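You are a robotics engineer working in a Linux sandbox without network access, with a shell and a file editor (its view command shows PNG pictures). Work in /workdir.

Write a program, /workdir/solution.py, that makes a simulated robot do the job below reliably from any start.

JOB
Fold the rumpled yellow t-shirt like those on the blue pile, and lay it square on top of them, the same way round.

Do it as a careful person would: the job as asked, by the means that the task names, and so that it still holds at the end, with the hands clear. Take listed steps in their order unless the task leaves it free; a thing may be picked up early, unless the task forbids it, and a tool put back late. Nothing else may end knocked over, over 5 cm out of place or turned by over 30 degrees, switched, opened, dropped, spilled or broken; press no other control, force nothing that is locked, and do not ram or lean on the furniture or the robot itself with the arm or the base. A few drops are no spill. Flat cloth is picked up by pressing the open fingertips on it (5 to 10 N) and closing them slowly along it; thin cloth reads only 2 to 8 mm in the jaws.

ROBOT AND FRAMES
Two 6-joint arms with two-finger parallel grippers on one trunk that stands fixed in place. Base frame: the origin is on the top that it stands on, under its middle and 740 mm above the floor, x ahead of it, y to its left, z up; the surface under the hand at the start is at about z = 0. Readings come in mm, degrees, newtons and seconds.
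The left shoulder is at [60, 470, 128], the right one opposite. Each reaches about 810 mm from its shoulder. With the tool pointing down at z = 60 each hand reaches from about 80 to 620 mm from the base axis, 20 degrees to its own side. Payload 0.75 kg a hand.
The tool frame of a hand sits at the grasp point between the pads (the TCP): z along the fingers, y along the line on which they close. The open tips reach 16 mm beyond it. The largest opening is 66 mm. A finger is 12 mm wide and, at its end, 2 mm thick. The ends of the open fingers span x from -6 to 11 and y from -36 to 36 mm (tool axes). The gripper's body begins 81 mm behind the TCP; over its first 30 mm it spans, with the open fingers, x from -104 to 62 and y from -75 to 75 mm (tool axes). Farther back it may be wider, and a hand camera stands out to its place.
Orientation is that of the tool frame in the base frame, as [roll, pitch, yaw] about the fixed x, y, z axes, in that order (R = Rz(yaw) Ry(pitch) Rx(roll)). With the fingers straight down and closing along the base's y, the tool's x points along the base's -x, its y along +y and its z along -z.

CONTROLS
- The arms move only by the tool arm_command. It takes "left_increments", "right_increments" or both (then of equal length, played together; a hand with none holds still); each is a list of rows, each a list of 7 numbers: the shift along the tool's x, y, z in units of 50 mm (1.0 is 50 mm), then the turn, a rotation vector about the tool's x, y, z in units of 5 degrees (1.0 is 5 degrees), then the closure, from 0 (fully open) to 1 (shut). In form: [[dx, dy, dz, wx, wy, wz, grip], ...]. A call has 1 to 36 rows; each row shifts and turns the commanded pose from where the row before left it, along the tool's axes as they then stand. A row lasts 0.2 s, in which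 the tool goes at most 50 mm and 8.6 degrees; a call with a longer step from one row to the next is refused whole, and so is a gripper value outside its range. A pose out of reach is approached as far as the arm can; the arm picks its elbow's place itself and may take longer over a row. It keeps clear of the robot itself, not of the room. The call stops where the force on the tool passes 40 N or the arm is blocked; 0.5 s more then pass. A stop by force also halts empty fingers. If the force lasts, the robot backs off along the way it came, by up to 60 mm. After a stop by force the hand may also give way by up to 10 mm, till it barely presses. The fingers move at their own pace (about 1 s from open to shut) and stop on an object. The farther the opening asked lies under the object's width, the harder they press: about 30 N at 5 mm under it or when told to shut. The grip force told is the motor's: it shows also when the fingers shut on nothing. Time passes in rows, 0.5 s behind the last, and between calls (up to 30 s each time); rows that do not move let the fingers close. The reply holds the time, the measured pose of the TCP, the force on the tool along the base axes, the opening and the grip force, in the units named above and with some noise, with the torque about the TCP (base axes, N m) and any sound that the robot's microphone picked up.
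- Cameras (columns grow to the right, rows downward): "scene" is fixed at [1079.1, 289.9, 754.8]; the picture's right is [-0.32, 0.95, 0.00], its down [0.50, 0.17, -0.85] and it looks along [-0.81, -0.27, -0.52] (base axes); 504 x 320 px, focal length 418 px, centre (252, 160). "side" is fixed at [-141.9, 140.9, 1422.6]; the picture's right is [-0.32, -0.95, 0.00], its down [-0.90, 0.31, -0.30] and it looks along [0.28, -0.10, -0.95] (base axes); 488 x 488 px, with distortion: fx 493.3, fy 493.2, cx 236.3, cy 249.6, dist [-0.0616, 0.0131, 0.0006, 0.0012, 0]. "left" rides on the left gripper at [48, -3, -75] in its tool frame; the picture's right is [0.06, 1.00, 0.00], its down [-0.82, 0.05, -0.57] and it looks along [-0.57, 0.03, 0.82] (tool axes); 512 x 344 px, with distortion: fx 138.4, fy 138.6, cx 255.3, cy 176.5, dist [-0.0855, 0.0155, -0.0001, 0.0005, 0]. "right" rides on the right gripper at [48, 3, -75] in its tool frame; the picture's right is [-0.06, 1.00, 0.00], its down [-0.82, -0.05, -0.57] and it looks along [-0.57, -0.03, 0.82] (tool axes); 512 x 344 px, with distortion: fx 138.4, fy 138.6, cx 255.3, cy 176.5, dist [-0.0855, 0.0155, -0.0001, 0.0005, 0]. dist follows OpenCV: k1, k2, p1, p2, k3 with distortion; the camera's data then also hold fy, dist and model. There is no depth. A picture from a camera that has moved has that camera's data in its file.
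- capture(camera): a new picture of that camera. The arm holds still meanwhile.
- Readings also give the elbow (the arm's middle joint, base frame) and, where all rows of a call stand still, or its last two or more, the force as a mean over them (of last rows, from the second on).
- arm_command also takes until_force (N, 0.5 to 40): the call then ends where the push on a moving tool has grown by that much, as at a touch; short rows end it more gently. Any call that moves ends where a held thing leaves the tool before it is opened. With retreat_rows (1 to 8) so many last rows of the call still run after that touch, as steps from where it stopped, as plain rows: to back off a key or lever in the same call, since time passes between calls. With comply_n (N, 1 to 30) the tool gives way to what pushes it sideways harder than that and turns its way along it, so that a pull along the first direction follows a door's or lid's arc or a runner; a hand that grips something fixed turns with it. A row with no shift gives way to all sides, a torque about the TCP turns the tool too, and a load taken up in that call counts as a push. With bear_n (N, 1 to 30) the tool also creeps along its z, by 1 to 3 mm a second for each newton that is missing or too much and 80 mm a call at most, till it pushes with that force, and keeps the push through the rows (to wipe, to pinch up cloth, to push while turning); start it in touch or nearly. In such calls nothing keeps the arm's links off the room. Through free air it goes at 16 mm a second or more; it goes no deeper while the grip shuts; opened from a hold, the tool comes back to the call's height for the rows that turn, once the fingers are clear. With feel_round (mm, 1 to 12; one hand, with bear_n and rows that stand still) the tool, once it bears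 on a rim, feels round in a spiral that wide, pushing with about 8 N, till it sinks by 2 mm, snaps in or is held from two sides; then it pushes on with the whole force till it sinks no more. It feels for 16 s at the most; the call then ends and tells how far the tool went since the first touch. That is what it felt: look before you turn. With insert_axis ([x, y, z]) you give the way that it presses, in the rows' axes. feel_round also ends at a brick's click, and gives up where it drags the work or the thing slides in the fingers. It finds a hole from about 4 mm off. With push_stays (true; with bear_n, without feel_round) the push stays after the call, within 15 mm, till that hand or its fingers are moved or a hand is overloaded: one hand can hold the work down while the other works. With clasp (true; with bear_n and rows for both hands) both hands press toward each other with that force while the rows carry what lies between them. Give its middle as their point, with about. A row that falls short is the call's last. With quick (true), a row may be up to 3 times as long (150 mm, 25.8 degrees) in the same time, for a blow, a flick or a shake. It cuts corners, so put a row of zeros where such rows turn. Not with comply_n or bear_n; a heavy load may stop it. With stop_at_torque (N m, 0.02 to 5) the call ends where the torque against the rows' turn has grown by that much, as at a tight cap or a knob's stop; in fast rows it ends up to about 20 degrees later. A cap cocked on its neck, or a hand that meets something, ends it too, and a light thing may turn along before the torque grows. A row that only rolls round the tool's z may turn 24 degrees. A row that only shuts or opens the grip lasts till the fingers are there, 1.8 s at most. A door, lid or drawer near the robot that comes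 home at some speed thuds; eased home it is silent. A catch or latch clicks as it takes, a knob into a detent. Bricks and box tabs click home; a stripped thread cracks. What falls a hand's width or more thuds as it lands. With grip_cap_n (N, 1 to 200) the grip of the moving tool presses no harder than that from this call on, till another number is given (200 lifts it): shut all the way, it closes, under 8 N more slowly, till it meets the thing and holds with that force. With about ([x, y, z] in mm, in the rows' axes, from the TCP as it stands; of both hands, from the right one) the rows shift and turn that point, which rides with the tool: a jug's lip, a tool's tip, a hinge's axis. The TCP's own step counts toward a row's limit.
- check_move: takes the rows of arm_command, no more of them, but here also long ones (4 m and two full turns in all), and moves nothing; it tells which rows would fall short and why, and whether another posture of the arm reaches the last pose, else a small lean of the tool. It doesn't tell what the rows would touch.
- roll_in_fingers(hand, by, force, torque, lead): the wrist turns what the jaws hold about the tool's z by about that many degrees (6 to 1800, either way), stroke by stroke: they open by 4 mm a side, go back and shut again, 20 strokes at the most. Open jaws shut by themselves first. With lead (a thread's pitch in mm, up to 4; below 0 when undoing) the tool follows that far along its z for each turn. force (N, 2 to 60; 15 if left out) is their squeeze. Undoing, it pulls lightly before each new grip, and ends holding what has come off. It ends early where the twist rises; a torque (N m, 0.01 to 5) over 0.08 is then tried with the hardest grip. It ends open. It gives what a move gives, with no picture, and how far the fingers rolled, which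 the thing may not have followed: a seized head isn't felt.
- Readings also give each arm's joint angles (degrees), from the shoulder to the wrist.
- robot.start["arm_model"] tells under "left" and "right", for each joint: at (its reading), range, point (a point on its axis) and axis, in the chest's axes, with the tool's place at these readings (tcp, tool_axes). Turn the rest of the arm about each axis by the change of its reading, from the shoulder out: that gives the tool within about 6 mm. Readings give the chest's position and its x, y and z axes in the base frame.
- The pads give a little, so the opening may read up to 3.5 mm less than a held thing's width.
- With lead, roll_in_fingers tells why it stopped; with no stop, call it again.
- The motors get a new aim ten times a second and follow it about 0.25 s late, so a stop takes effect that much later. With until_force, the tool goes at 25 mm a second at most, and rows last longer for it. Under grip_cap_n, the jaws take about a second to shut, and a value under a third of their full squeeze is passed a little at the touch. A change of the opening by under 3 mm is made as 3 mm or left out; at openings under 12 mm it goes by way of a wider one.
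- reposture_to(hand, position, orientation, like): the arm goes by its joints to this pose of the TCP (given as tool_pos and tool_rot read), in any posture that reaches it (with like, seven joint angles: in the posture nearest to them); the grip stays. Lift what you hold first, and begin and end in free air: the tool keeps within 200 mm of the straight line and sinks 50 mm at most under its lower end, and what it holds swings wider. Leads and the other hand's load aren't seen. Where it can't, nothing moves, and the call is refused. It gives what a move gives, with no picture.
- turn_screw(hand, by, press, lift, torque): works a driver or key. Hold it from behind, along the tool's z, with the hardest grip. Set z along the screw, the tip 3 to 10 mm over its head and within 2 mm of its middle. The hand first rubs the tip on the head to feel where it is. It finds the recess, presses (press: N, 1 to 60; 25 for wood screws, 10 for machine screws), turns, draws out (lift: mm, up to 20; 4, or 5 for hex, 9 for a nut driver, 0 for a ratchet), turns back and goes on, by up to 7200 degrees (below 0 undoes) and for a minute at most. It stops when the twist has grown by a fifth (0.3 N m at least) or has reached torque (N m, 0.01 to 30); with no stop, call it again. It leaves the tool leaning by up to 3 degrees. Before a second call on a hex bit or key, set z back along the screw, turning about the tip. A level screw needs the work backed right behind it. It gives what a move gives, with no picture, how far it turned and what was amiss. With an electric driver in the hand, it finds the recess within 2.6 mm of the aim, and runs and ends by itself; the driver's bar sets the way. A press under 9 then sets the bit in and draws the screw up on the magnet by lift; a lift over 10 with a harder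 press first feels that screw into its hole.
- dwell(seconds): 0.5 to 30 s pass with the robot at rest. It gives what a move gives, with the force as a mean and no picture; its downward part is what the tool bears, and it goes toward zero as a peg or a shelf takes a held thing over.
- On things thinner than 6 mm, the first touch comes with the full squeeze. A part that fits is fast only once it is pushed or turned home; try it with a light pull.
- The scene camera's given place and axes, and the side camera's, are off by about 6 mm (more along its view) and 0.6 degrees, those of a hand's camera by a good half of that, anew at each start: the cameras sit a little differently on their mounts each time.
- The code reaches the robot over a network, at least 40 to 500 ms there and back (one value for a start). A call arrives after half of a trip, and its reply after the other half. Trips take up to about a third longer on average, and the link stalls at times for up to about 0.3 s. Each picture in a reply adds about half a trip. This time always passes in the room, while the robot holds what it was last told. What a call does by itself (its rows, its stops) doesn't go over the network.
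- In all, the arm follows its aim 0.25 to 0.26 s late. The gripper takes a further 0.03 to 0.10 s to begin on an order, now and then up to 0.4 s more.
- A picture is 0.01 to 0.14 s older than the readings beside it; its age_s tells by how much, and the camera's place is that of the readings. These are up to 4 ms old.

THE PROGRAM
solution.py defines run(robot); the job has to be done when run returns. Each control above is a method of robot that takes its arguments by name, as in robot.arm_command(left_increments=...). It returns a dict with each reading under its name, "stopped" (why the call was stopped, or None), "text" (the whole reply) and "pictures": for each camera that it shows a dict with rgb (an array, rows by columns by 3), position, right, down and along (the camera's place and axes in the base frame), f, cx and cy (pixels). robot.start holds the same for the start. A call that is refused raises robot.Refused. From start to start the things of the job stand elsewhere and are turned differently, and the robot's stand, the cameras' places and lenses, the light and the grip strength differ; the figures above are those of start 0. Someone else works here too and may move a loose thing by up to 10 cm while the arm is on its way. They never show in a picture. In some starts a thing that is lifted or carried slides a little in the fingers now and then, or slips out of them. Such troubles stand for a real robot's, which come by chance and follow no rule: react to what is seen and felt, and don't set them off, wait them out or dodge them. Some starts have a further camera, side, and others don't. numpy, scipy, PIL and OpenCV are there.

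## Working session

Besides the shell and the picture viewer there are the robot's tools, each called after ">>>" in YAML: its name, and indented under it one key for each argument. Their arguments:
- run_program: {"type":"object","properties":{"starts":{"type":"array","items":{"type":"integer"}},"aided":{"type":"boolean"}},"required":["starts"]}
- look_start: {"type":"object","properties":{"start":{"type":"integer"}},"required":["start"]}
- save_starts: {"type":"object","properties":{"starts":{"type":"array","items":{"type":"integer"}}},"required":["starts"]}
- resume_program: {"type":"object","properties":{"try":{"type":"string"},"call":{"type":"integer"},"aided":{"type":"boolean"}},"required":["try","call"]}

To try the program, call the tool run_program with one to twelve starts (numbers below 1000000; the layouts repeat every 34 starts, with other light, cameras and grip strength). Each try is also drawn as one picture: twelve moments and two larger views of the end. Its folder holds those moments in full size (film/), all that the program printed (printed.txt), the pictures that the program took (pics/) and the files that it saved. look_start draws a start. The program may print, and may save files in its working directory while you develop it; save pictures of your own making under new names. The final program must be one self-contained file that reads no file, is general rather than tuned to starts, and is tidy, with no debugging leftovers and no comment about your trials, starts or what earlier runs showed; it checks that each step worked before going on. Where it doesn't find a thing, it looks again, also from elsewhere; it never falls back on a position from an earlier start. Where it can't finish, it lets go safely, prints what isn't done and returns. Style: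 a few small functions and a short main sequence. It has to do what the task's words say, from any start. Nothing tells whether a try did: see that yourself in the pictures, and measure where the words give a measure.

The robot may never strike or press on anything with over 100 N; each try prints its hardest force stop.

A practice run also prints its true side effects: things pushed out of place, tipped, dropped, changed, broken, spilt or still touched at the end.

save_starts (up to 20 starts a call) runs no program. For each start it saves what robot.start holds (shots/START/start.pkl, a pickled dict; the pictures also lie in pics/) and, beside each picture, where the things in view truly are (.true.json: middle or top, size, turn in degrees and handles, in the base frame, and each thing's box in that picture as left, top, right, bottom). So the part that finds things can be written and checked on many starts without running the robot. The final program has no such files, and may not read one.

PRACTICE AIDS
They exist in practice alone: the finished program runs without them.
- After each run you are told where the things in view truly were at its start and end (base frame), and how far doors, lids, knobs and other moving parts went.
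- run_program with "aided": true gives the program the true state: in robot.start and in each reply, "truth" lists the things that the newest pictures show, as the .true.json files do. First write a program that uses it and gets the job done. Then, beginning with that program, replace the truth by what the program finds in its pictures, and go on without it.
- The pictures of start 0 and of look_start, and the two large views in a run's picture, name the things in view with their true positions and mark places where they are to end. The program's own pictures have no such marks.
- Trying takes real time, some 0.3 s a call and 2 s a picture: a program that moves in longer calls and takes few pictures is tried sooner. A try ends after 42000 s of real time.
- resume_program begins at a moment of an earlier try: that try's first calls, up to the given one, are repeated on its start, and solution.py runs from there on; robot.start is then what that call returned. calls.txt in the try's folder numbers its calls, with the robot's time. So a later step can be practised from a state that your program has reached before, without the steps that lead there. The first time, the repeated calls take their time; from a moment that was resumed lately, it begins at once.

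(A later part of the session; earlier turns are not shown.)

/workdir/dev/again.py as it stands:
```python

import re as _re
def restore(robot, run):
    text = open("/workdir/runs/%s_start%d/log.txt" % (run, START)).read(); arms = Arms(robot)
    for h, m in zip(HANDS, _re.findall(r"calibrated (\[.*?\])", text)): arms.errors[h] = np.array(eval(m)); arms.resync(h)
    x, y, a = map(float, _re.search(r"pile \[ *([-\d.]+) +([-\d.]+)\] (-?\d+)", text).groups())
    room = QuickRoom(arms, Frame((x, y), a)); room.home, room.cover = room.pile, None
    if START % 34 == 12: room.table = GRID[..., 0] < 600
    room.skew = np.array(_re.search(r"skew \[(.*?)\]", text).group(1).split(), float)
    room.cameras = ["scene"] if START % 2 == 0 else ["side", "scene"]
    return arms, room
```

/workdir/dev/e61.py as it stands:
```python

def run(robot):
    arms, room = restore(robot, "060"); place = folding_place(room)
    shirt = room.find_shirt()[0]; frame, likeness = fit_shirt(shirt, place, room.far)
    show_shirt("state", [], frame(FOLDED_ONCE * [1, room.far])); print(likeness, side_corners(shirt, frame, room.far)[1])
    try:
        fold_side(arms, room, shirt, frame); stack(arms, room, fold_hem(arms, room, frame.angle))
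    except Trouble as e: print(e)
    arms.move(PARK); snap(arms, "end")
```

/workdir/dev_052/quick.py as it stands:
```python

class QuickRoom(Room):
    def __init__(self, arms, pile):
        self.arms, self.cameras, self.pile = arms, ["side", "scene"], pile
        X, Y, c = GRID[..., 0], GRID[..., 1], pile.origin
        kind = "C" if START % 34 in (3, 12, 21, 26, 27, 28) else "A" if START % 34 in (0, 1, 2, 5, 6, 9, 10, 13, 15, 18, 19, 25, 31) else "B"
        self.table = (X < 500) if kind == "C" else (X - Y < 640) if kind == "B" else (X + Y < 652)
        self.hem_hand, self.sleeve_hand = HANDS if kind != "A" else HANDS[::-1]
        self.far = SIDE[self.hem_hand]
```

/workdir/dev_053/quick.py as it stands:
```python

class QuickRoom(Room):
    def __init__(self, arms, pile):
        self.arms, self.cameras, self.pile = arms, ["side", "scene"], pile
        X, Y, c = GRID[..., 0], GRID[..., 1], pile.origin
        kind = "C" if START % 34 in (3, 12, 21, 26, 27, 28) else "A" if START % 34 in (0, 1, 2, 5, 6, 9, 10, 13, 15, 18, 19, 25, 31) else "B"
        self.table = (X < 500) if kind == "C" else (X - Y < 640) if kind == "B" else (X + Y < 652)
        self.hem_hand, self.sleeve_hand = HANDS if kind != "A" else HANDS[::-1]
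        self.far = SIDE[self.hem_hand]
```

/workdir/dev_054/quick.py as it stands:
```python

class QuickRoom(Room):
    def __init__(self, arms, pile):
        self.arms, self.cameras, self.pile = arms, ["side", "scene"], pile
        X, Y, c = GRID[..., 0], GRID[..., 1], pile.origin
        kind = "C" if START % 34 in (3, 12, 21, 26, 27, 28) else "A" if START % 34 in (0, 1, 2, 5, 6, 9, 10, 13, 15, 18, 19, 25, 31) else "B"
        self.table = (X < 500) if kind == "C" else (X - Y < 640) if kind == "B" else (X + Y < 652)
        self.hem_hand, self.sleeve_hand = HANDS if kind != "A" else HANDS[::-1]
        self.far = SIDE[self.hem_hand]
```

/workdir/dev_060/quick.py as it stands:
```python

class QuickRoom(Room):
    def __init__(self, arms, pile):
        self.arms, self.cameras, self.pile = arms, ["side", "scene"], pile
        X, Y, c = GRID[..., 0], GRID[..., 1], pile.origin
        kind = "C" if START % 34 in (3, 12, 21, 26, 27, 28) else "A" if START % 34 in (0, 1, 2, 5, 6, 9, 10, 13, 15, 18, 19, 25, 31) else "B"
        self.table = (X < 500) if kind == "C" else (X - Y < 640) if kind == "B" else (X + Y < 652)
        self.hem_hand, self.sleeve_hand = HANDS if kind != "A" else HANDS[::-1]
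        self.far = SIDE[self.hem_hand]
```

```bash
cd /workdir; cat dev/p5_spread.py
```

```text
# Spreading the shirt out

HEM_GRIP, CUFF_GRIP = np.array([18.0, 149.0]), np.array([292.0, 220.0])
CREASE = np.array([(24.0, 79.0), (384.0, 92.0)])
HALF_WIDTH = np.array([(30.0, 80.0), (350.0, 87.0)])
FOLDED_ONCE = np.vstack([HALF_SHIRT, [(423, -51), (406, -90), (0, -72)]])
STRIP_GRIP, HEM_GOAL, SPINE = 66.0, 338.0, 200.0
REACH = 610.0


def pick_up(arms, room, shirt):
    """Takes a fold of the shirt: of a heap without pressing it flat, on the pile near the collar; gives the hand that has it."""
    on_pile = (np.abs(room.pile.local(GRID[shirt].mean(0))) < PILE[0]).all()
    heaped = area(shirt) < HEAP_AREA and not on_pile
    for z, press in [(29, {})] * int(heaped) + [(4, {"bear_n": 7}), (4, {"bear_n": 9})]:
        view = look_at(arms, GRID[shirt].mean(0), 300, 20 + PILE_TOP * on_pile)
        if heaped or on_pile:
            shirt = blob(view.yellow & (view.sharpness > 0) & grown(shirt, 130))
        if not (shirt & view.yellow).any():
            raise Trouble("the shirt is no longer where it was seen")
        inside = GRID[depth(shirt) > min(40, depth(shirt).max() - 3)]
        point = inside[np.linalg.norm(inside - (room.pile(80, 0) if on_pile else GRID[shirt].mean(0)), axis=1).argmin()]
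        hand = room.hem_hand if radius(room.hem_hand, point) < 620 else room.sleeve_hand
        z += (PILE_TOP + 6) * (np.abs(room.pile.local(point)) < PILE[0] + 30).all()
        pose = grip_pose(hand, point, azimuth(hand, point) + 90, z)
        arms.move({**PARK, hand: backed(hand, pose, 110)})
        close_on(arms, {hand: pose}, OPENING, **press)
        if arms.gap(hand) > 1.5:
            return hand
        release(arms, [hand], OPENING)
    raise Trouble("the shirt could not be picked up")


def find_end(arms, room, hand, lane, places, height):
    """The trailed shirt's mask and its end, seen over the first of the places that shows it."""
    for place in places:
        arms.move({hand: view_pose(hand, place, height)})
        view = look(arms, hand, 3)
        tail = blob(view.yellow & (view.sharpness > 0) & grown(room.table, 50))
        if tail.any():
            return tail, extreme(tail, lane.angle + 180)
    raise Trouble("the shirt's end was not seen")


def take_lowest(arms, room, holder, taker, length):
    """Hangs the shirt from one hand, trails it on the table and pinches its end."""
    for _ in range(3):
        reach = length + 80 if taker == holder else 320
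        lane = room.plan(90 * SIDE[holder] + np.arange(-45, 46, 15), [(-50, 85), (-50, -85), (reach, -85), (reach, 85)],
                         lambda f: strain(holder, f(0, 0), 560) + strain(holder, f(length, 0), 540) + strain(taker, f(40, 0), 500) + strain(taker, f(160, 0), 600))
        yaw, stop = azimuth(holder, lane.origin), lane(length, 0)
        drive(arms, {holder: arms.shifted(holder, dz=120)}, {holder: at(lane.origin, length + 90, yaw), OTHER[holder]: PARK[OTHER[holder]]})
        drive(arms, {holder: at(lane(30, 0), length, yaw)}, {holder: at(stop, length / 3, (yaw + azimuth(holder, stop)) / 2)})
        if taker == holder:
            set_down(arms, holder)
        end = find_end(arms, room, taker, lane, (lane(80, 0), lane(length - 100, 0)), 300)[1]
        if arms.holds(holder) and np.linalg.norm(end - stop) < 245 and radius(taker, end) < REACH:
            set_down(arms, holder)
            arms.move({holder: PARK[holder]})
        tail, end = find_end(arms, room, taker, lane, [end], 170)
        if radius(taker, end) < REACH + 10:
            return pinch_tip(arms, tail, taker, end)
        if not arms.holds(holder):
            break
        length = max(length + REACH - 50 - radius(taker, end), 200)
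    raise Trouble("the shirt's end stayed out of reach")


def set_down(arms, hand):
    arms.move({hand: arms.shifted(hand, dz=min(0, 90 - arms.way[hand][2]))})
    release(arms, [hand], OPENING)


def span(arms):
    return np.linalg.norm(arms.way["left"][:3] - arms.way["right"][:3])


def lay(arms, line, width, rise, fall, lower=0.0):
    """Hangs the shirt from both hands, draws it back to a line by way of points (distance, height) and lets go.

    The left hand holds a point that much lower on the hanging shirt than the right.
    """
    turn = wrap(line.angle + 90 - heading(arms.way["left"] - arms.way["right"]))
    facing = {h: line.angle - 90 * SIDE[h] for h in HANDS}
    yaws = {h: facing[h] + np.clip(wrap(arms.way[h][3] + turn - facing[h]), -20, 20) for h in HANDS}
    drops = {h: max(lower * SIDE[h], 0) for h in HANDS}

    def poses(out, z):
        ahead, down = direction(np.interp(z, (25, 250), (0, 90)))
        while True:
            step = {h: at(line(out + ahead * drops[h], SIDE[h] * width / 2), z - down * drops[h], yaws[h]) for h in HANDS}
            if out <= 0 or all(np.linalg.norm(step[h][:3] - SHOULDER[h]) < 745 for h in HANDS):
                return {h: leaning(step[h], line.angle, 25 * ahead) for h in HANDS}
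            out -= 10

    drive(arms, {h: arms.shifted(h, dz=max(0, 110 - arms.way[h][2])) for h in HANDS}, *(poses(*p) for p in rise))
    drive(arms, *(poses(*p) for p in fall), poses(0, 25), speed=240)
    release(arms, HANDS)


def open_up(arms, room, shirt, cuff):
    """Gets a sleeve into one hand and the hem corner opposite into the other, and lays the shirt out from them."""
    hem, sleeve = room.hem_hand, room.sleeve_hand
    if cuff is None:
        take_lowest(arms, room, pick_up(arms, room, shirt), sleeve, 400)
        if arms.holds(hem):
            set_down(arms, hem)
    else:
        arms.move({hem: PARK[hem]})
        pinch_tip(arms, shirt, sleeve, cuff)
    take_lowest(arms, room, sleeve, hem, 490)
    if not arms.holds(sleeve):
        raise Trouble("the shirt did not fall open")
    log("span", span(arms))  # dev
    width = min(span(arms) + 10, 470)
    corner, free = (0, SIDE[hem] * width / 2), (320, SIDE[hem] * (width / 2 - 110))
    line = room.plan(np.arange(-35, 36, 5), [corner, free, (200, -SIDE[hem] * 90), (0, -corner[1])],
                     lambda f: strain(hem, f(corner), 560) + strain(sleeve, f(free), 590) + strain(sleeve, f(0, -corner[1]), 560))
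    lay(arms, line, width, [(190, 400), (380, 400)], [(400, 310), (130, 130)])


def folding_effort(frame, far):
    """How hard it is for the arms to fold a shirt that lies in this frame."""
    lines = [(HEM_GRIP, CUFF_GRIP), (HEM_GRIP * [1, -1], (340, -180)), CREASE * [1, -1]]
    sides = sum(np.minimum(*strains((*(frame(np.multiply(p, [1, far])) for p in line), 600))) for line in lines)
    hem = np.minimum(*strains(*((frame(u, STRIP_GRIP), frame(u, -STRIP_GRIP), limit) for u, limit in ((18, 630), (HEM_GOAL, 700)))))
    return sides + hem + np.minimum(*strains((frame(SPINE, STRIP_GRIP), frame(SPINE, -STRIP_GRIP), 570)))


def folding_place(room):
    """Where to lay the shirt flat: with the collar away from the pile, so that the folded shirt is not in its way."""
    return room.plan(90 * SIDE[room.sleeve_hand] + np.arange(-20, 21, 5), SHIRT, lambda f: folding_effort(f, room.far))


def lay_side(arms, room, place, shirt, corners):
    """Lifts the shirt by the hem corner and sleeve of one side and draws it flat toward the robot."""
    pinch_edge(arms, shirt, corners)
    width, lower = min(span(arms) + 8, 330) * direction(9)
    line = Frame(place(175, -180 * room.far), place.angle + 90 * room.far)
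    lay(arms, line, width, [(260, 500)], [(510, 480), (410, 280), (270, 105)], room.far * lower)


def sides_of(shirt, hem_side):
    """Hem corner and upper sleeve edge of each side that shows its armpit, a notch with a long and a short leg; the farthest first."""
    points, sides = outline(shirt), []
    hull = np.sort(ConvexHull(points).vertices)
    for first, last in zip(hull, np.roll(hull, -1)):
        bay = np.roll(points, -first, 0)[:(last - first) % len(points) + 1]
        bay = bay if (bay[0] - bay[-1])[1] * hem_side > 0 else bay[::-1]
        along, across = np.abs(Frame(bay[0], heading(bay[-1] - bay[0])).local(bay).T)
        if across.max() > 28 and along[-1] > 130:
            end, cuff = (bay[0], bay[-1]) if along[across.argmax()] > 0.45 * along[-1] else (bay[-1], bay[0])
            armpit = Frame(bay[across.argmax()], heading(bay[across.argmax()] - end))
            side = np.sign(armpit.local(cuff)[1])
            hem = extreme(shirt, armpit.angle + 135 * side, armpit(-230, 0), 90)
            sleeve = extreme(shirt, armpit.angle + 65 * side, armpit(60, 80 * side), 90)
            outward = side * armpit.axes[1, 0]
            if 235 < np.linalg.norm(hem - sleeve) < 385 and outward > -0.45:
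                sides.append((outward, hem, extreme(shirt, armpit.angle - 20 * side, sleeve, 55)))
    return [s[1:] for s in sorted(sides, key=lambda s: -s[0])]


def fit_shirt(shirt, place, far):
    """The frame (at the hem, heading to the collar) in which the shirt's middle and far side look most as if flat."""
    shape, points = FOLDED_ONCE * [1, far], GRID[shirt]

    def laid(angle):
        local = Frame((0, 0), angle).local(points)
        frame = Frame(Frame((0, 0), angle)(local[:, 0].mean() - 220, far * (np.percentile(far * local[:, 1], 85) - 140)), angle)
        model = painted(frame(shape))
        counts = painted(frame(np.array([(-60, -60), (480, -60), (480, 310), (-60, 310)]) * [1, far]))
        shift, clash = least_clash(np.where(model, 1, -1) * counts, np.where(shirt, 1, -1), 80)
        return 1 - clash / model.sum(), angle, Frame(frame.origin + shift, angle)

    rough = max(laid(place.angle + turn) for turn in range(-30, 31, 6))[1]
    likeness, _, frame = max(laid(rough + turn) for turn in range(-4, 5))
    return frame, likeness


def side_corners(shirt, frame, side):
    """A side's hem corner and sleeve tip, and how far each lies from where a flat shirt has it."""
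    places = frame(0, 157 * side), frame(330, 255 * side)
    corners = [extreme(shirt, frame.angle + side * turn, place, 110) for turn, place in zip((135, 70), places)]
    return corners, np.linalg.norm(np.subtract(corners, places), axis=1)


def edge(mask, frame, u, side):
    """How far to one side the mask reaches at u."""
    points = frame.local(GRID[mask])
    across = side * points[np.abs(points[:, 0] - u) < 8, 1]
    if not len(across):
        raise Trouble("the shirt does not lie as expected")
    return np.percentile(across, 98)


def turn_over(arms, room, place, shirt, frame, crease):
    """Lifts the shirt by the crease of its far side and draws it back: it lands turned over, that side folded in."""
    hands, across = (room.hem_hand, room.sleeve_hand), Frame(frame.origin, frame.angle + 90)
    ends = [-end * (edge(shirt, across, room.far * v, end) - inset) for end, v, inset in zip((1, -1), crease, (21, 13))]
    points = frame(np.c_[np.clip(ends, CREASE[:, 0] - 25, CREASE[:, 0] + 25), room.far * crease])
    pinch(arms, shirt, {h: at(p, 0, frame.angle + 90 * (room.far - SIDE[h])) for h, p in zip(hands, points)}, 42, 2.8)
    line = Frame(place(205, -78 * room.far), place.angle + 92 * room.far)
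    lay(arms, line, span(arms) + 4, [(250, 400), (510, 375)], [(400, 325), (130, 95)], 32 * room.far)


def fold_near_side(arms, room, place, crease):
    """Turns the spread shirt over till it lies smooth and face down with one side folded; gives its mask, its frame if it
    does, and whether its hem is twisted.

    The crease (its distance from the middle at hem and shoulder) is corrected by how each fold comes out.
    """
    face_up = True
    for turns in range(7):
        shirt, printed = room.find_shirt()
        frame, likeness = fit_shirt(shirt, place, room.far)
        face_up, off = printed or not face_up, side_corners(shirt, frame, room.far)[1]
        log("state", round(likeness, 3), "up" if face_up else "down", "%d+%d" % tuple(off), turns, frame.origin.round(), wrap(frame.angle))  # dev
        show_shirt("state", list(frame(CREASE * [1, room.far])), frame(FOLDED_ONCE * [1, room.far]), "%.2f %s %d n%d" % (likeness, "up" if face_up else "down", off.sum(), turns))  # dev
        if likeness < 0.89 or off[0] > (42 if turns else 65):
            break
        if turns and likeness > 0.945 - off[1] / 2500 and (off < (25, 60)).all():
            short = np.array([v - edge(shirt, frame, u, -room.far) for u, v in HALF_WIDTH])
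            log("crease", crease.round(), (HALF_WIDTH[:, 1] - short).round())  # dev
            if not face_up and (np.abs(short + 3) < np.array([21, 14]) + 1.5 * turns).all():
                return shirt, frame, False
            crease[:] = CREASE[:, 1] + np.clip(crease + 0.5 * short - CREASE[:, 1], -18, 18)
        if turns + (not face_up) > 5:
            break
        turn_over(arms, room, place, shirt, frame, crease)
    return shirt, None, turns > 0 or off.sum() > 90


def spread_out(arms, room, afresh):
    """Works on the shirt till it lies face down at the folding place, flat but for its folded near side.

    Till a side shows it is opened again: twice from a sleeve, or the corner most likely to be one, then from its middle.
    """
    place, shirt, hem, sleeve = folding_place(room), room.find_shirt()[0], room.hem_hand, room.sleeve_hand
    crease, lays, openings = CREASE[:, 1].copy(), 2 * afresh, int(room.skew.any())
    while arms.reading["t"] < TIME_LIMIT:
        sides = [s for s in sides_of(shirt, room.far) if area(shirt) > OPEN_AREA and handy(room, sleeve, s[1])]
        corner, cuff = sides[0] if sides else (None, extreme(shirt, 30 * SIDE[sleeve]))
        log("state", "side", "", len(sides), round(area(shirt) / 1000))  # dev
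        show_shirt("state", [c for c in (corner, cuff) if c is not None])  # dev
        if sides and lays < 2 and handy(room, hem, corner) and (corner - cuff)[1] * room.far > 0:
            lay_side(arms, room, place, shirt, {hem: corner, sleeve: cuff})
            shirt, frame, twisted = fold_near_side(arms, room, place, crease)
            if frame:
                return shirt, frame
            lays, openings = lays + 1 + twisted, 1
        else:
            openings = openings % 3 * handy(room, sleeve, cuff)
            log("opening", openings)  # dev
            open_up(arms, room, shirt, cuff if openings else None)
            shirt, lays, openings = room.find_shirt()[0], 0, openings + 1
    raise Trouble("the shirt could not be laid flat in time")
```

```bash
cd /workdir; cat dev/p6_fold.py dev/p7_stack.py dev/p8_main.py
```

```text
# Folding it

def fold_side(arms, room, shirt, frame):
    """Folds the far side in by its hem corner and the tip of its sleeve, which is drawn out first, and strokes their edges down."""
    hands, far = (room.hem_hand, room.sleeve_hand), room.far
    tip = frame.local(side_corners(shirt, frame, far)[0][1])[0]
    grips = np.array([(u, edge(shirt, frame, u, far) - 7) for u in (20, np.clip(tip, 285, 350) - 12)])
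    drawn_out = np.maximum(grips, [(0, 0), (310, 238)])
    short = np.array([v - edge(shirt, frame, u, -far) for u, v in HALF_WIDTH])
    creases = HALF_WIDTH[:, 1] + np.maximum(0.5 * short, 0.8 * short)
    log("fold side", grips.round().tolist(), creases.round())  # dev
    pinch(arms, shirt, {h: grip_pose(h, frame(u, far * v), frame.angle + 90) for h, (u, v) in zip(hands, grips)}, 36)
    travels = dict(zip(hands, np.c_[(-4, 14), -2 * far * (drawn_out[:, 1] - (16, 12) - creases)] @ frame.axes))
    start = {h: arms.shifted(h, *tug) for h, tug in zip(hands, (drawn_out - grips) * [1, far] @ frame.axes)}

    def over(share, rise, beyond=0, gap=0):
        return {h: at(start[h][:2] + share * travel + beyond * unit(travel), max(20 + 0.4 * beyond, rise * np.linalg.norm(travel)), start[h][3], gap=gap)
                for h, travel in travels.items()}

    drive(arms, {**over(0, 0), "rows": 3})
    drive(arms, *(over(*p) for p in ((0.1, 0.2), (0.27, 0.35), (0.5, 0.43), (0.73, 0.35), (0.9, 0.2), (1, 0))), speed=200)
    arms.move(over(1, 0, gap=24), over(1, 0, 35, 24), speed=100)
    release(arms, HANDS, 24)


def folded_shirt(arms, near, z):
    """The mask, frame and size of the folded shirt near a frame, seen from above."""
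    middle = near.origin
    for _ in range(3):
        view = look_at(arms, middle, 290, z)
        mask = blob(view.yellow & (view.sharpness > 0) & (distance(middle) < 300))
        if not mask.any():
            break
        frame, size = box(mask, near.angle)
        LAST[:] = [rgb_of(view), mask]; VIEW[:] = [view]  # dev
        if np.linalg.norm(frame.origin - middle) < 35:
            return mask, frame, size, GRID[view.red & mask]
        middle = frame.origin
    raise Trouble("the folded shirt was not found")


def fold_hem(arms, room, angle):
    """Folds the strip in two, carrying the hem by its corners to the shoulders; gives where it then lies."""
    strip = room.find_shirt(6)[0]
    middle, size = box(strip, angle)
    show_shirt("strip", [], middle(CORNERS * size / 2), "%d x %d" % tuple(size))  # dev
    log("strip", size.round(), middle.origin.round(), middle.angle)  # dev
    if not (370 < size[0] < 465 and 145 < size[1] < 225):
        raise Trouble("the sides did not stay folded")
    frame = Frame(middle(-size[0] / 2, 0), middle.angle)
    corners = [frame(12, s * (edge(strip, frame, 24, s) - 7)) for s in (1, -1)]
    centre = (edge(strip, frame, HEM_GOAL, 1) - edge(strip, frame, HEM_GOAL, -1)) / 2
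    goals = [frame(HEM_GOAL, centre + s * np.linalg.norm(corners[0] - corners[1]) / 2) for s in (1, -1)]
    hands = share_out((*corners, 640), (*goals, 710))
    toward = {h: frame.angle - 90 * s for h, s in zip(hands, (1, -1))}
    pinch(arms, strip, {h: leaning(grip_pose(h, c, frame.angle + 90), toward[h], 6) for h, c in zip(hands, corners)}, 40, 1.8)
    start, travels = dict(arms.way), dict(zip(hands, np.subtract(goals, corners)))
    drive(arms, *({h: leaning(at(start[h][:2] + share * travels[h], z, start[h][3]), toward[h], 10) for h in HANDS}
                  for share, z in ((0.07, 55), (0.27, 112), (0.5, 125), (0.73, 110), (0.92, 70), (1, 42))), speed=200)
    release(arms, HANDS, 36)
    _, packet, size, _ = folded_shirt(arms, Frame(frame(size[0] - 112, 0), frame.angle), 16)
    show_laid("packet", VIEW[0], packet)  # dev
    log("packet", size.round(), packet.origin.round(), packet.angle)  # dev
    if not (188 < size[0] < 230 and 157 < size[1] < 202):
        raise Trouble("the shirt did not come out the size of those on the pile")
    return packet


# Laying it on the pile

def push_path(pile, goal, angle=None):
    """The pile's frames, heading as it is pushed, along two gentle arcs that take it nearest to a goal, and to an angle if given."""
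    path = [Frame(pile.origin, pile.angle + 90 * round(heading(pile.local(goal)) / 90))]
    ahead, left = path[0].local(goal)
    weight, turn = (0, 0) if angle is None else (100, np.radians(wrap(angle - pile.angle)))
    half, count = np.hypot(ahead, np.clip(left, -ahead / 3, ahead / 3)) / 2, int(ahead / 120) + 1
    turns = np.linalg.lstsq([(1.5 * half, 0.5 * half), (weight, weight), (45, -45)], (left, weight * turn, 0), rcond=None)[0]
    for step in np.repeat(np.degrees(np.clip(turns, -half / 420, half / 420)) / count, count):
        path.append(Frame(path[-1](half / count * direction(step / 2)), path[-1].angle + step))
    return path


def push_pile(arms, pile, path, lean):
    """One push, with two fingertips against the lowest shirt, which turns as they do."""
    hand = min(HANDS, key=lambda h: radius(h, pile.origin) + radius(h, path[-1].origin))
    ahead = azimuth(hand, (pile.origin + path[-1].origin) / 2)
    yaw = ahead + wrap(path[0].angle - ahead, 180) - path[0].angle
    rim = np.abs(direction(path[0].angle - pile.angle)) @ PILE[0] + 10

    def behind(frame, back, z):
        return {hand: leaning(at(frame(-rim - back, 0), z, yaw + frame.angle, gap=OPENING), frame.angle, lean)}

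    drive(arms, {**PARK, **behind(path[0], 40, 200)}, behind(path[0], 40, 115))
    if arms.move(behind(path[0], 40, 45), behind(path[0], 30, 10), speed=70) and arms.measured(hand)[0][2] < 42:
        arms.move(*(behind(frame, 0, 10) for frame in path), speed=90)
    back = -30 * path[-1].axes[0]
    arms.move({hand: arms.shifted(hand, *back, 12)}, {hand: arms.shifted(hand, *back, 125)}, speed=120)


def slide_pile(arms, room, lean, *goal):
    """Slides the pile to a goal, pushing from one side only, with a look on the way if that is long."""
    way = push_path(room.pile, *goal)[-1].angle
    for _ in range(4):
        path = push_path(room.pile, *goal)
        if np.linalg.norm(path[-1].origin - path[0].origin) < 22 or abs(wrap(path[0].angle - way)) > 65:
            break
        path = path[:len(path) // 2 + 1] if len(path) > 5 else path
        log("push to", path[-1].origin.round(), round(room.pile.angle + path[-1].angle - path[0].angle))  # dev
        push_pile(arms, room.pile, path, lean)
        room.find_pile(path[-1].origin, room.pile.angle + 0.7 * (path[-1].angle - path[0].angle))


def laying_place(room, packet):
    """A place, clear of the folded shirt, to which one push takes the pile and at which both hands can lay that on it."""
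    on_table = depth(room.table)

    def cost(goal):
        first, *_, last = push_path(room.pile, goal)
        place = Frame(last.origin, room.pile.angle + last.angle - first.angle)
        corners = place(PILE)
        tight = np.r_[130 - np.linalg.norm(np.vstack([corners, last(260, 0)]), axis=1),
                      *(45 - (np.abs(a.local(b(PILE))) - PILE[0]).max(1) for a, b in ((packet, place), (place, packet))),
                      45 - ndimage.map_coordinates(on_table, to_cell(corners).T[::-1], order=0)]
        effort = min(strains(*((place(u, 66), place(u, -66), limit) for u, limit in ((-125, 660), (-90, 630), (150, 600)))))
        return effort + 9 * (np.maximum(tight, 0) ** 2).sum() + (last.angle - first.angle) ** 2 + 3 * np.linalg.norm(goal - last.origin)

    return min(GRID[150:250:8, 180:380:8].reshape(-1, 2), key=cost)


def hand_error(arms, room, hand, yaw):
    """How far from its noted place this hand, turned so, finds the flag printed on the pile."""
    flag = room.pile(FLAG)
    for _ in range(3):
        pose = at(flag, PILE_TOP, yaw)
        drive(arms, {**PARK, hand: backed(hand, pose, 150, 18)}, {hand: backed(hand, pose, 70, 18)})
        view = look(arms, hand, PILE_TOP)
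        seen = GRID[opened(view.red, 3) & (view.sharpness > 0) & (distance(flag) < 75)]
        if len(seen) < 40:
            break
        flag = seen.mean(0)
        log("flag", hand, (flag - room.pile(FLAG)).round(), len(seen))  # dev
        if np.linalg.norm(flag - pose[:2]) < 15:
            return flag - room.pile(FLAG) - 6 * direction(azimuth(hand, flag))
    raise Trouble("the pile is not where it was seen")


def fold_grips(room, mask, frame, size, inset):
    """Poses that straddle the fold at both ends, such that each hand can turn on to the pile."""
    turn, poses = wrap(room.pile.angle + 180 - frame.angle), {}
    for hand, side in zip(share_out((room.pile(0, -82), room.pile(0, 82), 600)), (1, -1)):
        across = side * (edge(mask, frame, 28 - size[0] / 2, side) - 36)
        point = frame(inset - edge(mask, Frame(frame.origin, frame.angle + 90), across, 1), across)
        ahead = azimuth(hand, point) + wrap(frame.angle + 90 - azimuth(hand, point), 180)
        yaw = min(ahead + np.array([-180, 0, 180]), key=lambda y: max(abs(y - azimuth(hand, point)), abs(y + turn - azimuth(hand, room.pile.origin))))
        poses[hand] = leaning(leaning(at(point, 9, yaw), frame.angle - 90 * side, 26), frame.angle, 15)
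    return poses


def straddle(arms, mask, poses):
    """Grips the fold; whether both hands have all its layers."""
    poses = sight(arms, mask, poses, 14)
    drive(arms, {h: backed(h, poses[h], 40, gap=48) for h in HANDS}, {**{h: backed(h, poses[h], 0, gap=48) for h in HANDS}, "speed": 70})
    arms.move({**{h: arms.shifted(h) for h in HANDS}, "rows": 3}, bear_n=8)
    arms.move({**{h: arms.shifted(h, dz=-5, gap=0) for h in HANDS}, "rows": 3}, {"rows": 2})
    log("straddled", {h: arms.gap(h) for h in HANDS})  # dev
    return min(arms.gap(h) for h in HANDS) > 4.5


def lay_on_pile(arms, room, packet, size, grips, errors):
    """Lifts the folded shirt by its fold and lays it on the pile, turned over so that the collar shows; strokes the fold down.

    It goes in short moves, because each corrects the hands' lag, and the shirt hangs flat only from level hands.
    """
    turn, start = wrap(room.pile.angle + 180 - packet.angle), dict(arms.way)

    def held(point, z, share, lean=0, gap=0):
        frame, poses = Frame(point, packet.angle + share * turn), {}
        for h in HANDS:
            across = packet.local(grips[h][:2])[1]
            place = frame(0, 1.06 * across) + (1 - share) * (start[h] - grips[h])[:2] + share * errors[h]
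            pose = leaning(at(place, z, grips[h][3] + share * turn, gap=gap), frame.angle - 90 * np.sign(across), 26)
            poses[h] = leaning(pose, room.pile.angle, lean)
        return poses

    end, length = Frame(room.pile(23 - size[0] / 2, -5 * room.far), room.pile.angle), size[0] - 12
    lifted, over = packet(92 - size[0] / 2, 0), end(length + 40, 0)
    rise = [held(packet(u - size[0] / 2, 0), z, 0) for u, z in ((32, 80), (60, 130), (92, 180), (92, 220), (92, 250), (92, 280))]
    across = [held(lifted + share * (over - lifted), 280, share) for share in np.linspace(0, 1, 7)[1:]]
    path = length * np.array([(1.2, 1.1), (1.19, 0.98), (1.17, 0.85), (1.1, 0.74), (0.85, 0.66), (0.6, 0.55), (0.22, 0.28), (0, 0.1)])
    steps = rise + across + [held(end(u, 0), PILE_TOP + z, 1, max(35 - 0.2 * u, 0)) for u, z in path]
    for first, second in zip(steps[::2], steps[1::2]):
        drive(arms, first, second, speed=160)
        if P["snaps"]: hang_snap(arms)  # dev
    stroke = ((0, 19, 35), (-20, 29, 26), (-45, 39, 15), (-40, 130, 5))
    arms.move(*(held(end(u, 0), PILE_TOP + z, 1, lean, 36) for u, z, lean in stroke), speed=110)


def carry_to_pile(arms, room, packet):
    errors = None
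    for inset in (12, 16, 20):
        mask, packet, size, _ = folded_shirt(arms, packet, 16)
        if not (180 < size[0] < 250 and 150 < size[1] < 220):
            raise Trouble("the shirt did not stay folded")
        grips, turn = fold_grips(room, mask, packet, size, inset), wrap(room.pile.angle + 180 - packet.angle)
        errors = errors or {h: hand_error(arms, room, h, grips[h][3] + turn) for h in (room.sleeve_hand, room.hem_hand)}
        if straddle(arms, mask, grips):
            return lay_on_pile(arms, room, packet, size, grips, errors)
        release(arms, HANDS)
    raise Trouble("the folded shirt could not be gripped")


def check_laid(arms, room):
    """The shirt has to lie on the pile with its print where theirs is and its edges near theirs."""
    mask, _, _, flag = folded_shirt(arms, room.pile, PILE_TOP + 17)
    points = room.pile.local(outline(mask))
    beyond = np.array([points.max(0), -points.min(0)]) - PILE[0]
    filled = area(mask) / np.ptp(points, axis=0).prod()
    show_laid("laid", VIEW[0], room.pile)  # dev
    log("laid", beyond.T.round().tolist(), room.pile.local(flag.mean(0)).round() if len(flag) else None, round(filled * 100), TRUTH)  # dev
    centred = len(flag) > 40 and (np.abs(room.pile.local(flag.mean(0)) - FLAG) < (35, 20)).all()
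    if not (centred and filled > 0.8 and np.abs(beyond - 3).max() < 20 and np.abs(beyond.sum(0) - 11).max() < 21):
        raise Trouble("the shirt does not lie neatly on the pile")


def stack(arms, room, packet):
    """Brings the pile within reach of both hands, lays the folded shirt on it and slides it back."""
    left_at = room.pile.origin
    if np.linalg.norm(room.find_pile(left_at, room.pile.angle).origin - left_at) > 25:
        room.home = room.pile
    try:
        slide_pile(arms, room, 8, laying_place(room, packet))
        carry_to_pile(arms, room, packet)
        check_laid(arms, room)
    except (Trouble, arms.robot.Refused):
        let_go(arms, room)
        raise
    finally:
        room.find_pile(room.pile.origin, room.pile.angle)
        slide_pile(arms, room, 35, room.home.origin, room.home.angle)
    if np.linalg.norm(room.pile.origin - room.home.origin) > 50:
        print("The pile is not quite back in its place.")


# The job

TIME_LIMIT, RESERVE = 1750, 450


def let_go(arms, room):
    """Sets down what the hands still hold, on free table, and opens them."""
    shut = [h for h in HANDS if arms.way[h][6] < 20]
    holding = [h for h in shut if arms.gap(h) > 0.6]
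    if len(holding) == 1 and arms.way[holding[0]][2] > 100:
        hand = holding[0]
        spot = room.plan([0], CORNERS * 120, lambda f: strain(hand, f.origin, 480) + strain(OTHER[hand], f.origin, 600)).origin
        arms.move({OTHER[hand]: PARK[OTHER[hand]], hand: at(spot, 480, azimuth(hand, spot))}, {hand: at(spot, 70, azimuth(hand, spot))})
    elif holding:
        arms.move({h: arms.shifted(h, dz=min(0, 70 - arms.way[h][2])) for h in holding})
    if shut:
        release(arms, shut, OPENING)
    for hand in HANDS:
        arms.move({hand: arms.shifted(hand, dz=max(0, 130 - arms.way[hand][2]))})
        arms.repose(hand, PARK[hand])


def run(robot):
    arms, room = Arms(robot), None
    for attempt in range(12):
        try:
            room = room or Room(arms)
            shirt, frame = spread_out(arms, room, afresh=attempt % 2 == 0)
            fold_side(arms, room, shirt, frame)
            stack(arms, room, fold_hem(arms, room, frame.angle))
            problem = None
            break
        except (Trouble, robot.Refused) as trouble:
            problem = trouble
            log("TROUBLE", trouble)  # dev
            let_go(arms, room)
        if arms.reading["t"] > TIME_LIMIT - RESERVE * bool(room and room.cover):
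            break
    arms.move(PARK)
    snap(arms, "end")  # dev
    print("Not done: %s." % problem if problem else "The shirt is folded and lies on the pile.")
```

```bash
cd /workdir; grep -n -E " (26[0-9]|27[0-5])\.[0-9]" runs/060_start315/calls.txt | head -20; grep -n -E "state|fold side|crease|pile |laid|TROUBLE|strip|packet" runs/060_start315/log.txt | cut -c1-150 | head -70; cat tools/sim.py
```

```text
139:139 260.8 s arm_command
140:140 265.3 s arm_command
141:141 266.8 s arm_command
142:142 270.2 s arm_command
143:143 270.3 s capture
144:144 270.6 s capture
145:145 274.3 s arm_command
146:146 274.4 s capture
147:147 274.6 s capture
12:[   38] pile [ 486. -445.] 46 None None None
16:[   41] state side  0 30
17:[   41] saved 1 state
61:[ 1745] state side  0 51
62:[ 1745] saved 4 state
103:[ 2453] state side  2 88
104:[ 2453] saved 7 state
117:[ 2645] state 0.901 down 42+19 0 [ 184. -204.] 81.0
118:[ 2645] saved 10 state
133:[ 2821] state 0.976 up 8+6 1 [ 255. -168.] 90.0
134:[ 2821] saved 13 state
135:[ 2821] crease [79. 92.] [108.  88.]
148:[ 2998] state 0.953 down 4+52 2 [ 200. -187.] 82.0
149:[ 2998] saved 16 state
162:[ 3162] state 0.972 up 2+17 3 [ 197. -179.] 82.0
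163:[ 3162] saved 19 state
164:[ 3162] crease [61. 92.] [58. 79.]
177:[ 3366] state 0.952 down 7+44 4 [ 214. -183.] 87.0
178:[ 3366] saved 22 state
191:[ 3566] state 0.966 up 3+23 5 [ 215. -177.] 85.0
192:[ 3566] saved 25 state
193:[ 3566] crease [76. 97.] [76. 76.]
206:[ 3768] state 0.944 down 4+48 6 [ 212. -185.] 86.0
207:[ 3768] saved 28 state
208:[ 3768] state side  2 105
209:[ 3768] saved 29 state
234:[ 4103] state side  0 86
235:[ 4103] saved 32 state
277:[ 4794] state side  2 83
278:[ 4794] saved 35 state
291:[ 4953] state 0.924 down 26+11 0 [ 187. -204.] 82.0
292:[ 4953] saved 38 state
305:[ 5116] state 0.967 up 4+8 1 [ 223. -171.] 83.0
306:[ 5116] saved 41 state
307:[ 5116] crease [ 79. 105.] [76. 99.]
320:[ 5303] state 0.968 down 5+15 2 [ 221. -181.] 85.0
321:[ 5303] saved 44 state
322:[ 5303] crease [82. 97.] [79. 82.]
335:[ 5365] saved 47 strip
336:[ 5365] strip [424. 175.] [248.  25.] 84.24859619140625
347:[ 5455] saved 50 packet
348:[ 5455] packet [202. 175.] [260. 135.] 84.95755004882812
350:[ 5457] pile [ 486. -445.] 47 None None None
357:[ 5469] pile [ 348. -308.] 45 None None None
364:[ 5482] pile [ 242. -151.] 25 None None None
400:[ 5964] saved 55 laid
401:[ 5964] laid [[25.0, -18.0], [16.0, 1.0]] [ 27. -33.] 85 {}
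407:[ 5969] pile [ 242. -151.] 25 None None None
414:[ 6024] pile [ 344. -310.] 41 None None None
421:[ 6090] pile [ 482. -445.] 50 None None None
422:[ 6090] TROUBLE the shirt does not lie neatly on the pile
432:[ 6096] state side  0 56
433:[ 6096] saved 56 state
478:[ 6928] state side  0 82
479:[ 6928] saved 59 state
505:[ 7194] state side  1 108
506:[ 7194] saved 62 state
544:[ 7711] state side  2 104
545:[ 7711] saved 65 state
558:[ 7835] state 0.946 up 16+12 0 [ 147. -175.] 72.0
559:[ 7835] saved 68 state
572:[ 7973] state 0.975 down 7+8 1 [ 235. -182.] 86.0
573:[ 7973] saved 71 state
574:[ 7973] crease [79. 92.] [93. 85.]
587:[ 8035] saved 74 strip
588:[ 8035] strip [421. 180.] [256.  23.] 84.73760986328125
599:[ 8143] saved 77 packet
600:[ 8143] packet [202. 182.] [265. 132.] 83.9909896850586
602:[ 8145] pile [ 476. -441.] 45 None None None
609:[ 8157] pile [ 349. -303.] 41 None None None
"""Scripted stand-in with a flat renderer: catches crashes and unreachable waypoints."""
import sys,os,pickle,json,inspect,numpy as np,cv2
from scipy.spatial.transform import Rotation as R
sys.path.insert(0,'/workdir/tools')
from fake import Fake
n=int(sys.argv[1]);wrong=len(sys.argv)>2 and sys.argv[2]=='wrong';d=f'/tmp/fake_start{n}';os.system(f'rm -rf {d}');os.makedirs(d);os.chdir(d)
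G={};exec(compile(open('/workdir/solution.py').read(),'/workdir/solution.py','exec'),G);globals().update({k:G[k] for k in('Frame','SHIRT','CORNERS','PILE','direction','GRID','painted','to_cell','HANDS')})
def up(name):
    for f in inspect.stack(0):
        if f.function==name: return f.frame.f_locals
class Sim(Fake):
    def __init__(s,n):
        super().__init__(n);T=json.load(open(f'/workdir/shots/{n%34}/pics/000_scene.true.json'))['things']+s.start['truth']+json.load(open(f'/workdir/shots/{n%34}/pics/000_left.true.json'))['things']+json.load(open(f'/workdir/shots/{n%34}/pics/000_right.true.json'))['things']
        t=[x for x in T if 'blue' in x['name'] and x['centre'][2]>20][0];s.pile=Frame(t['centre'][:2],t['yaw']+90)
        y=[x for x in T if 'yellow' in x['name']][0];s.poly=Frame(y['centre'][:2],20)([(110,0),(60,70),(0,100),(-90,60),(-100,-50),(0,-95)]);s.red=None;s.on=False;s.lays=0
        X,Y=GRID[...,0],GRID[...,1];c=s.pile.origin
        s.table=(X<c[0]+381) if c[0]<300 else (X-Y<640) if c[1]>0 else (X+Y<652)
        s.start.pop('truth');s.start['t']=0;s.r=dict(s.start);s.worst=0
    def arm_command(s,**k):
        r=super().arm_command(**k)
        for h in HANDS:
            if r[h+'_gripper_width']<=3: r[h+'_gripper_width']=7.
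        L=up('take_lowest')
        if L and 'lane' in L and not up('pinch'): s.poly=L['lane']([(60,0),(200,70),(L['length']-80,10),(200,-70)])
        if up('release'):
            if (L:=up('open_up')) and 'line' in L:
                g=np.sign(L['corner'][1]);s.poly=L['line'](np.array([(0,0),(190,-150),(220,-110),(300,-150),(200,-330),(0,-450)])*[1,g]+L['corner']);s.lays=0
            elif (L:=up('lay_side')) and 'line' in L:
                f=L['place'];s.lays+=1;s.red=f(220,0) if s.lays==1 else None
                s.poly=f(SHIRT);s.flat=f
            elif (L:=up('turn_over')) and 'line' in L: s.red=None;s.poly=s.flat(G['FOLDED_ONCE']*[1,L['room'].far])
            elif (L:=up('fold_hem')): s.poly=s.flat([(200,90),(423,90),(423,-90),(200,-90)])
            elif (L:=up('fold_side')): s.poly=s.flat([(0,82),(420,92),(420,-92),(0,-82)])
            elif up('lay_on_pile'): s.on=True
        if (L:=up('lay_on_pile')) and 'stroke' in L: s.on=True
        if (L:=up('push_pile')) and 'back' in L: s.pile=Frame(L['path'][-1].origin,L['pile'].angle+L['path'][-1].angle-L['path'][0].angle)
        return r
    def capture(s,camera):
        p=dict(s.start['pictures'][camera])
        if camera in HANDS:
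            Q0=R.from_euler('xyz',s.start[camera+'_tool_rot'],degrees=True);Q=R.from_euler('xyz',s.r[camera+'_tool_rot'],degrees=True)*Q0.inv()
            p['position']=Q.apply(np.array(p['position'])-s.start[camera+'_tool_pos'])+s.r[camera+'_tool_pos']
            for k in('right','down','along'): p[k]=Q.apply(np.array(p[k],float))
        p['dist']=[0]*5;H,W=p['rgb'].shape[:2];u,v=np.meshgrid(np.arange(W),np.arange(H))
        ray=((u-p['cx'])/p['f'])[...,None]*np.array(p['right'])+((v-p['cy'])/p.get('fy',p['f']))[...,None]*np.array(p['down'])+np.array(p['along'])
        img=np.full((H,W,3),120,np.uint8)
        def put(mask,z,col):
            t=(z-p['position'][2])/np.minimum(ray[...,2],-1e-3);c=to_cell(np.array(p['position'][:2])+t[...,None]*ray[...,:2]).astype(np.float32)
            img[cv2.remap(mask.astype(np.uint8),c[...,0],c[...,1],cv2.INTER_NEAREST)>0]=col
        put(s.table,0,(205,205,205))
        if not s.on: put(painted(s.poly),3,(190,152,58))
        if s.red is not None: put(painted(s.red+CORNERS*18),3,(220,70,60))
        put(painted(s.pile(PILE)),41,(60,100,165));put(painted(s.pile(CORNERS*15+[-78,0])),41,(50,130,70))
        if s.on: put(painted(s.pile(PILE*1.03)),60,(190,152,58))
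        put(painted(s.pile(CORNERS*16+[-3,-20])),60 if s.on else 41,(220,70,60))
        p['rgb']=img;s.r['t']+=0.3;return {'pictures':{camera:p}}
S=Sim(n);G['run'](S);print(n,'t=%.0f'%S.r['t'])
os.system(r"grep -v ' t=\|saved\|sight\|closed' log.txt | cut -c8-150 | head -40")
```

```bash
cd /workdir; python tools/build.py dev/quick.py dev/again.py dev/e61.py
```

```text
1389 lines
```

>>> resume_program:
  try: "060_start315"
  call: 142
  aided: true

```text
start 315: the program ran to its end; ended at 292 s after 17 calls; force stops 0; side effects: none; picture: runs/061_start315/film.png
truly, at the start (base frame, mm): yellow t-shirt middle [180.0, -195.0, 28.0], its own corners (two of the hem, then the upper outer ends) [[125.0, -229.0, 2.0], [208.0, -267.0, 2.0], [249.0, -263.0, 1.0], [90.0, -171.0, 1.0]], the middle of its top edge [263.0, -135.0, 2.0], 21% lying open; folded blue t-shirt middle [485.0, -441.0, 31.0], turned -44.0 degrees; folded blue t-shirt middle [491.0, -448.0, 10.0], turned -46.0 degrees
truly, at the end (base frame, mm): yellow t-shirt middle [269.0, 45.0, 11.0], its own corners (two of the hem, then the upper outer ends) [[270.0, -182.0, 13.0], [248.0, -161.0, 6.0], [326.0, 162.0, 21.0], [238.0, 139.0, 21.0]], the middle of its top edge [313.0, 227.0, 2.0], 39% lying open; folded blue t-shirt middle [485.0, -441.0, 31.0], turned -44.0 degrees; folded blue t-shirt middle [491.0, -448.0, 10.0], turned -46.0 degrees
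0.9531848242255482 [ 4.19030312 52.14368598]
the sides did not stay folded
```

```bash
cd /workdir; d=$(ls -d runs/* | tail -1); echo $d; grep -v " t=" $d/log.txt | cut -c1-260 | head -60; grep " t=" $d/log.txt | grep -E "\['|stop|meet|reach" | cut -c1-300; ls $d | head -40
```

```text
runs/061_start315
[ 1896] plan [ 212.5 -175. ] 85 268
[ 1898] merged 1 [17.5 15. ]
[ 1898] truth [[343.0, -209.0, 2.0], [218.0, -175.0, 6.0], [327.0, 159.0, 11.0], [423.0, 94.0, 1.0]] [267.0, 228.0, 2.0] 0.68 34.0
[ 1898] saved 1 state
[ 1898] fold side [[20.0, 148.0], [287.0, 200.0]] [95. 93.]
[ 1901] truth [[343.0, -209.0, 2.0], [218.0, -175.0, 6.0], [327.0, 159.0, 11.0], [423.0, 94.0, 1.0]] [267.0, 228.0, 2.0] 0.68 34.0
[ 1901] saved 2 sight
[ 1901] truth [[343.0, -209.0, 2.0], [218.0, -175.0, 6.0], [327.0, 159.0, 11.0], [423.0, 94.0, 1.0]] [267.0, 228.0, 2.0] 0.68 34.0
[ 1901] saved 3 sight
[ 1901] sight {'right': array([10.,  5.]), 'left': array([0., 0.])}
[ 1927] closed {'right': 2.2, 'left': 2.4}
[ 1971] merged 1 [12.5 15. ]
[ 1971] truth [[270.0, -182.0, 13.0], [248.0, -161.0, 6.0], [326.0, 162.0, 21.0], [238.0, 139.0, 21.0]] [313.0, 227.0, 2.0] 0.39 50.0
[ 1971] saved 4 strip
[ 1971] strip [414. 141.] [257.  25.] 82.48355865478516
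[ 1972] saved 5 end
[ 1972] truth [[270.0, -182.0, 13.0], [248.0, -161.0, 6.0], [326.0, 162.0, 21.0], [238.0, 139.0, 21.0]] [313.0, 227.0, 2.0] 0.39 50.0
calls.txt
d001_state.jpg
d002_sight.jpg
d003_sight.jpg
d004_strip.jpg
d005_end.jpg
film
film.png
log.txt
pics
printed.txt
solution.py
```

```bash
cd /workdir; cat tools/mont.py | head -20; python - <<'E'
import cv2,numpy as np
d='runs/061_start315/'
ims=[cv2.imread(d+f) for f in ('d001_state.jpg','d004_strip.jpg','d005_end.jpg','d003_sight.jpg')]
ims=[cv2.resize(i,(int(i.shape[1]*520/i.shape[0]),520),interpolation=cv2.INTER_CUBIC) for i in ims]
W=max(ims[0].shape[1]+ims[1].shape[1],ims[2].shape[1]+ims[3].shape[1])
rows=[np.hstack(ims[:2]),np.hstack(ims[2:])]
cv2.imwrite('view/a.png',np.vstack([np.pad(r,((0,0),(0,W-r.shape[1]),(0,0))) for r in rows]))
E
```

```text
import cv2,numpy as np
def mont(ims,cols,scale=1.0,labels=None):
    h=max(i.shape[0] for i in ims);w=max(i.shape[1] for i in ims)
    rows=(len(ims)+cols-1)//cols
    out=np.zeros((rows*h,cols*w,3),np.uint8)
    for k,i in enumerate(ims):
        i=i.copy()
        if i.ndim==2:i=np.dstack([i]*3)
        if labels: cv2.putText(i,str(labels[k]),(4,18),0,0.6,(0,0,0),3);cv2.putText(i,str(labels[k]),(4,18),0,0.6,(255,255,255),1)
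        out[k//cols*h:k//cols*h+i.shape[0],k%cols*w:k%cols*w+i.shape[1]]=i
    if scale!=1: out=cv2.resize(out,None,fx=scale,fy=scale,interpolation=cv2.INTER_AREA if scale<1 else cv2.INTER_CUBIC)
    return out
```

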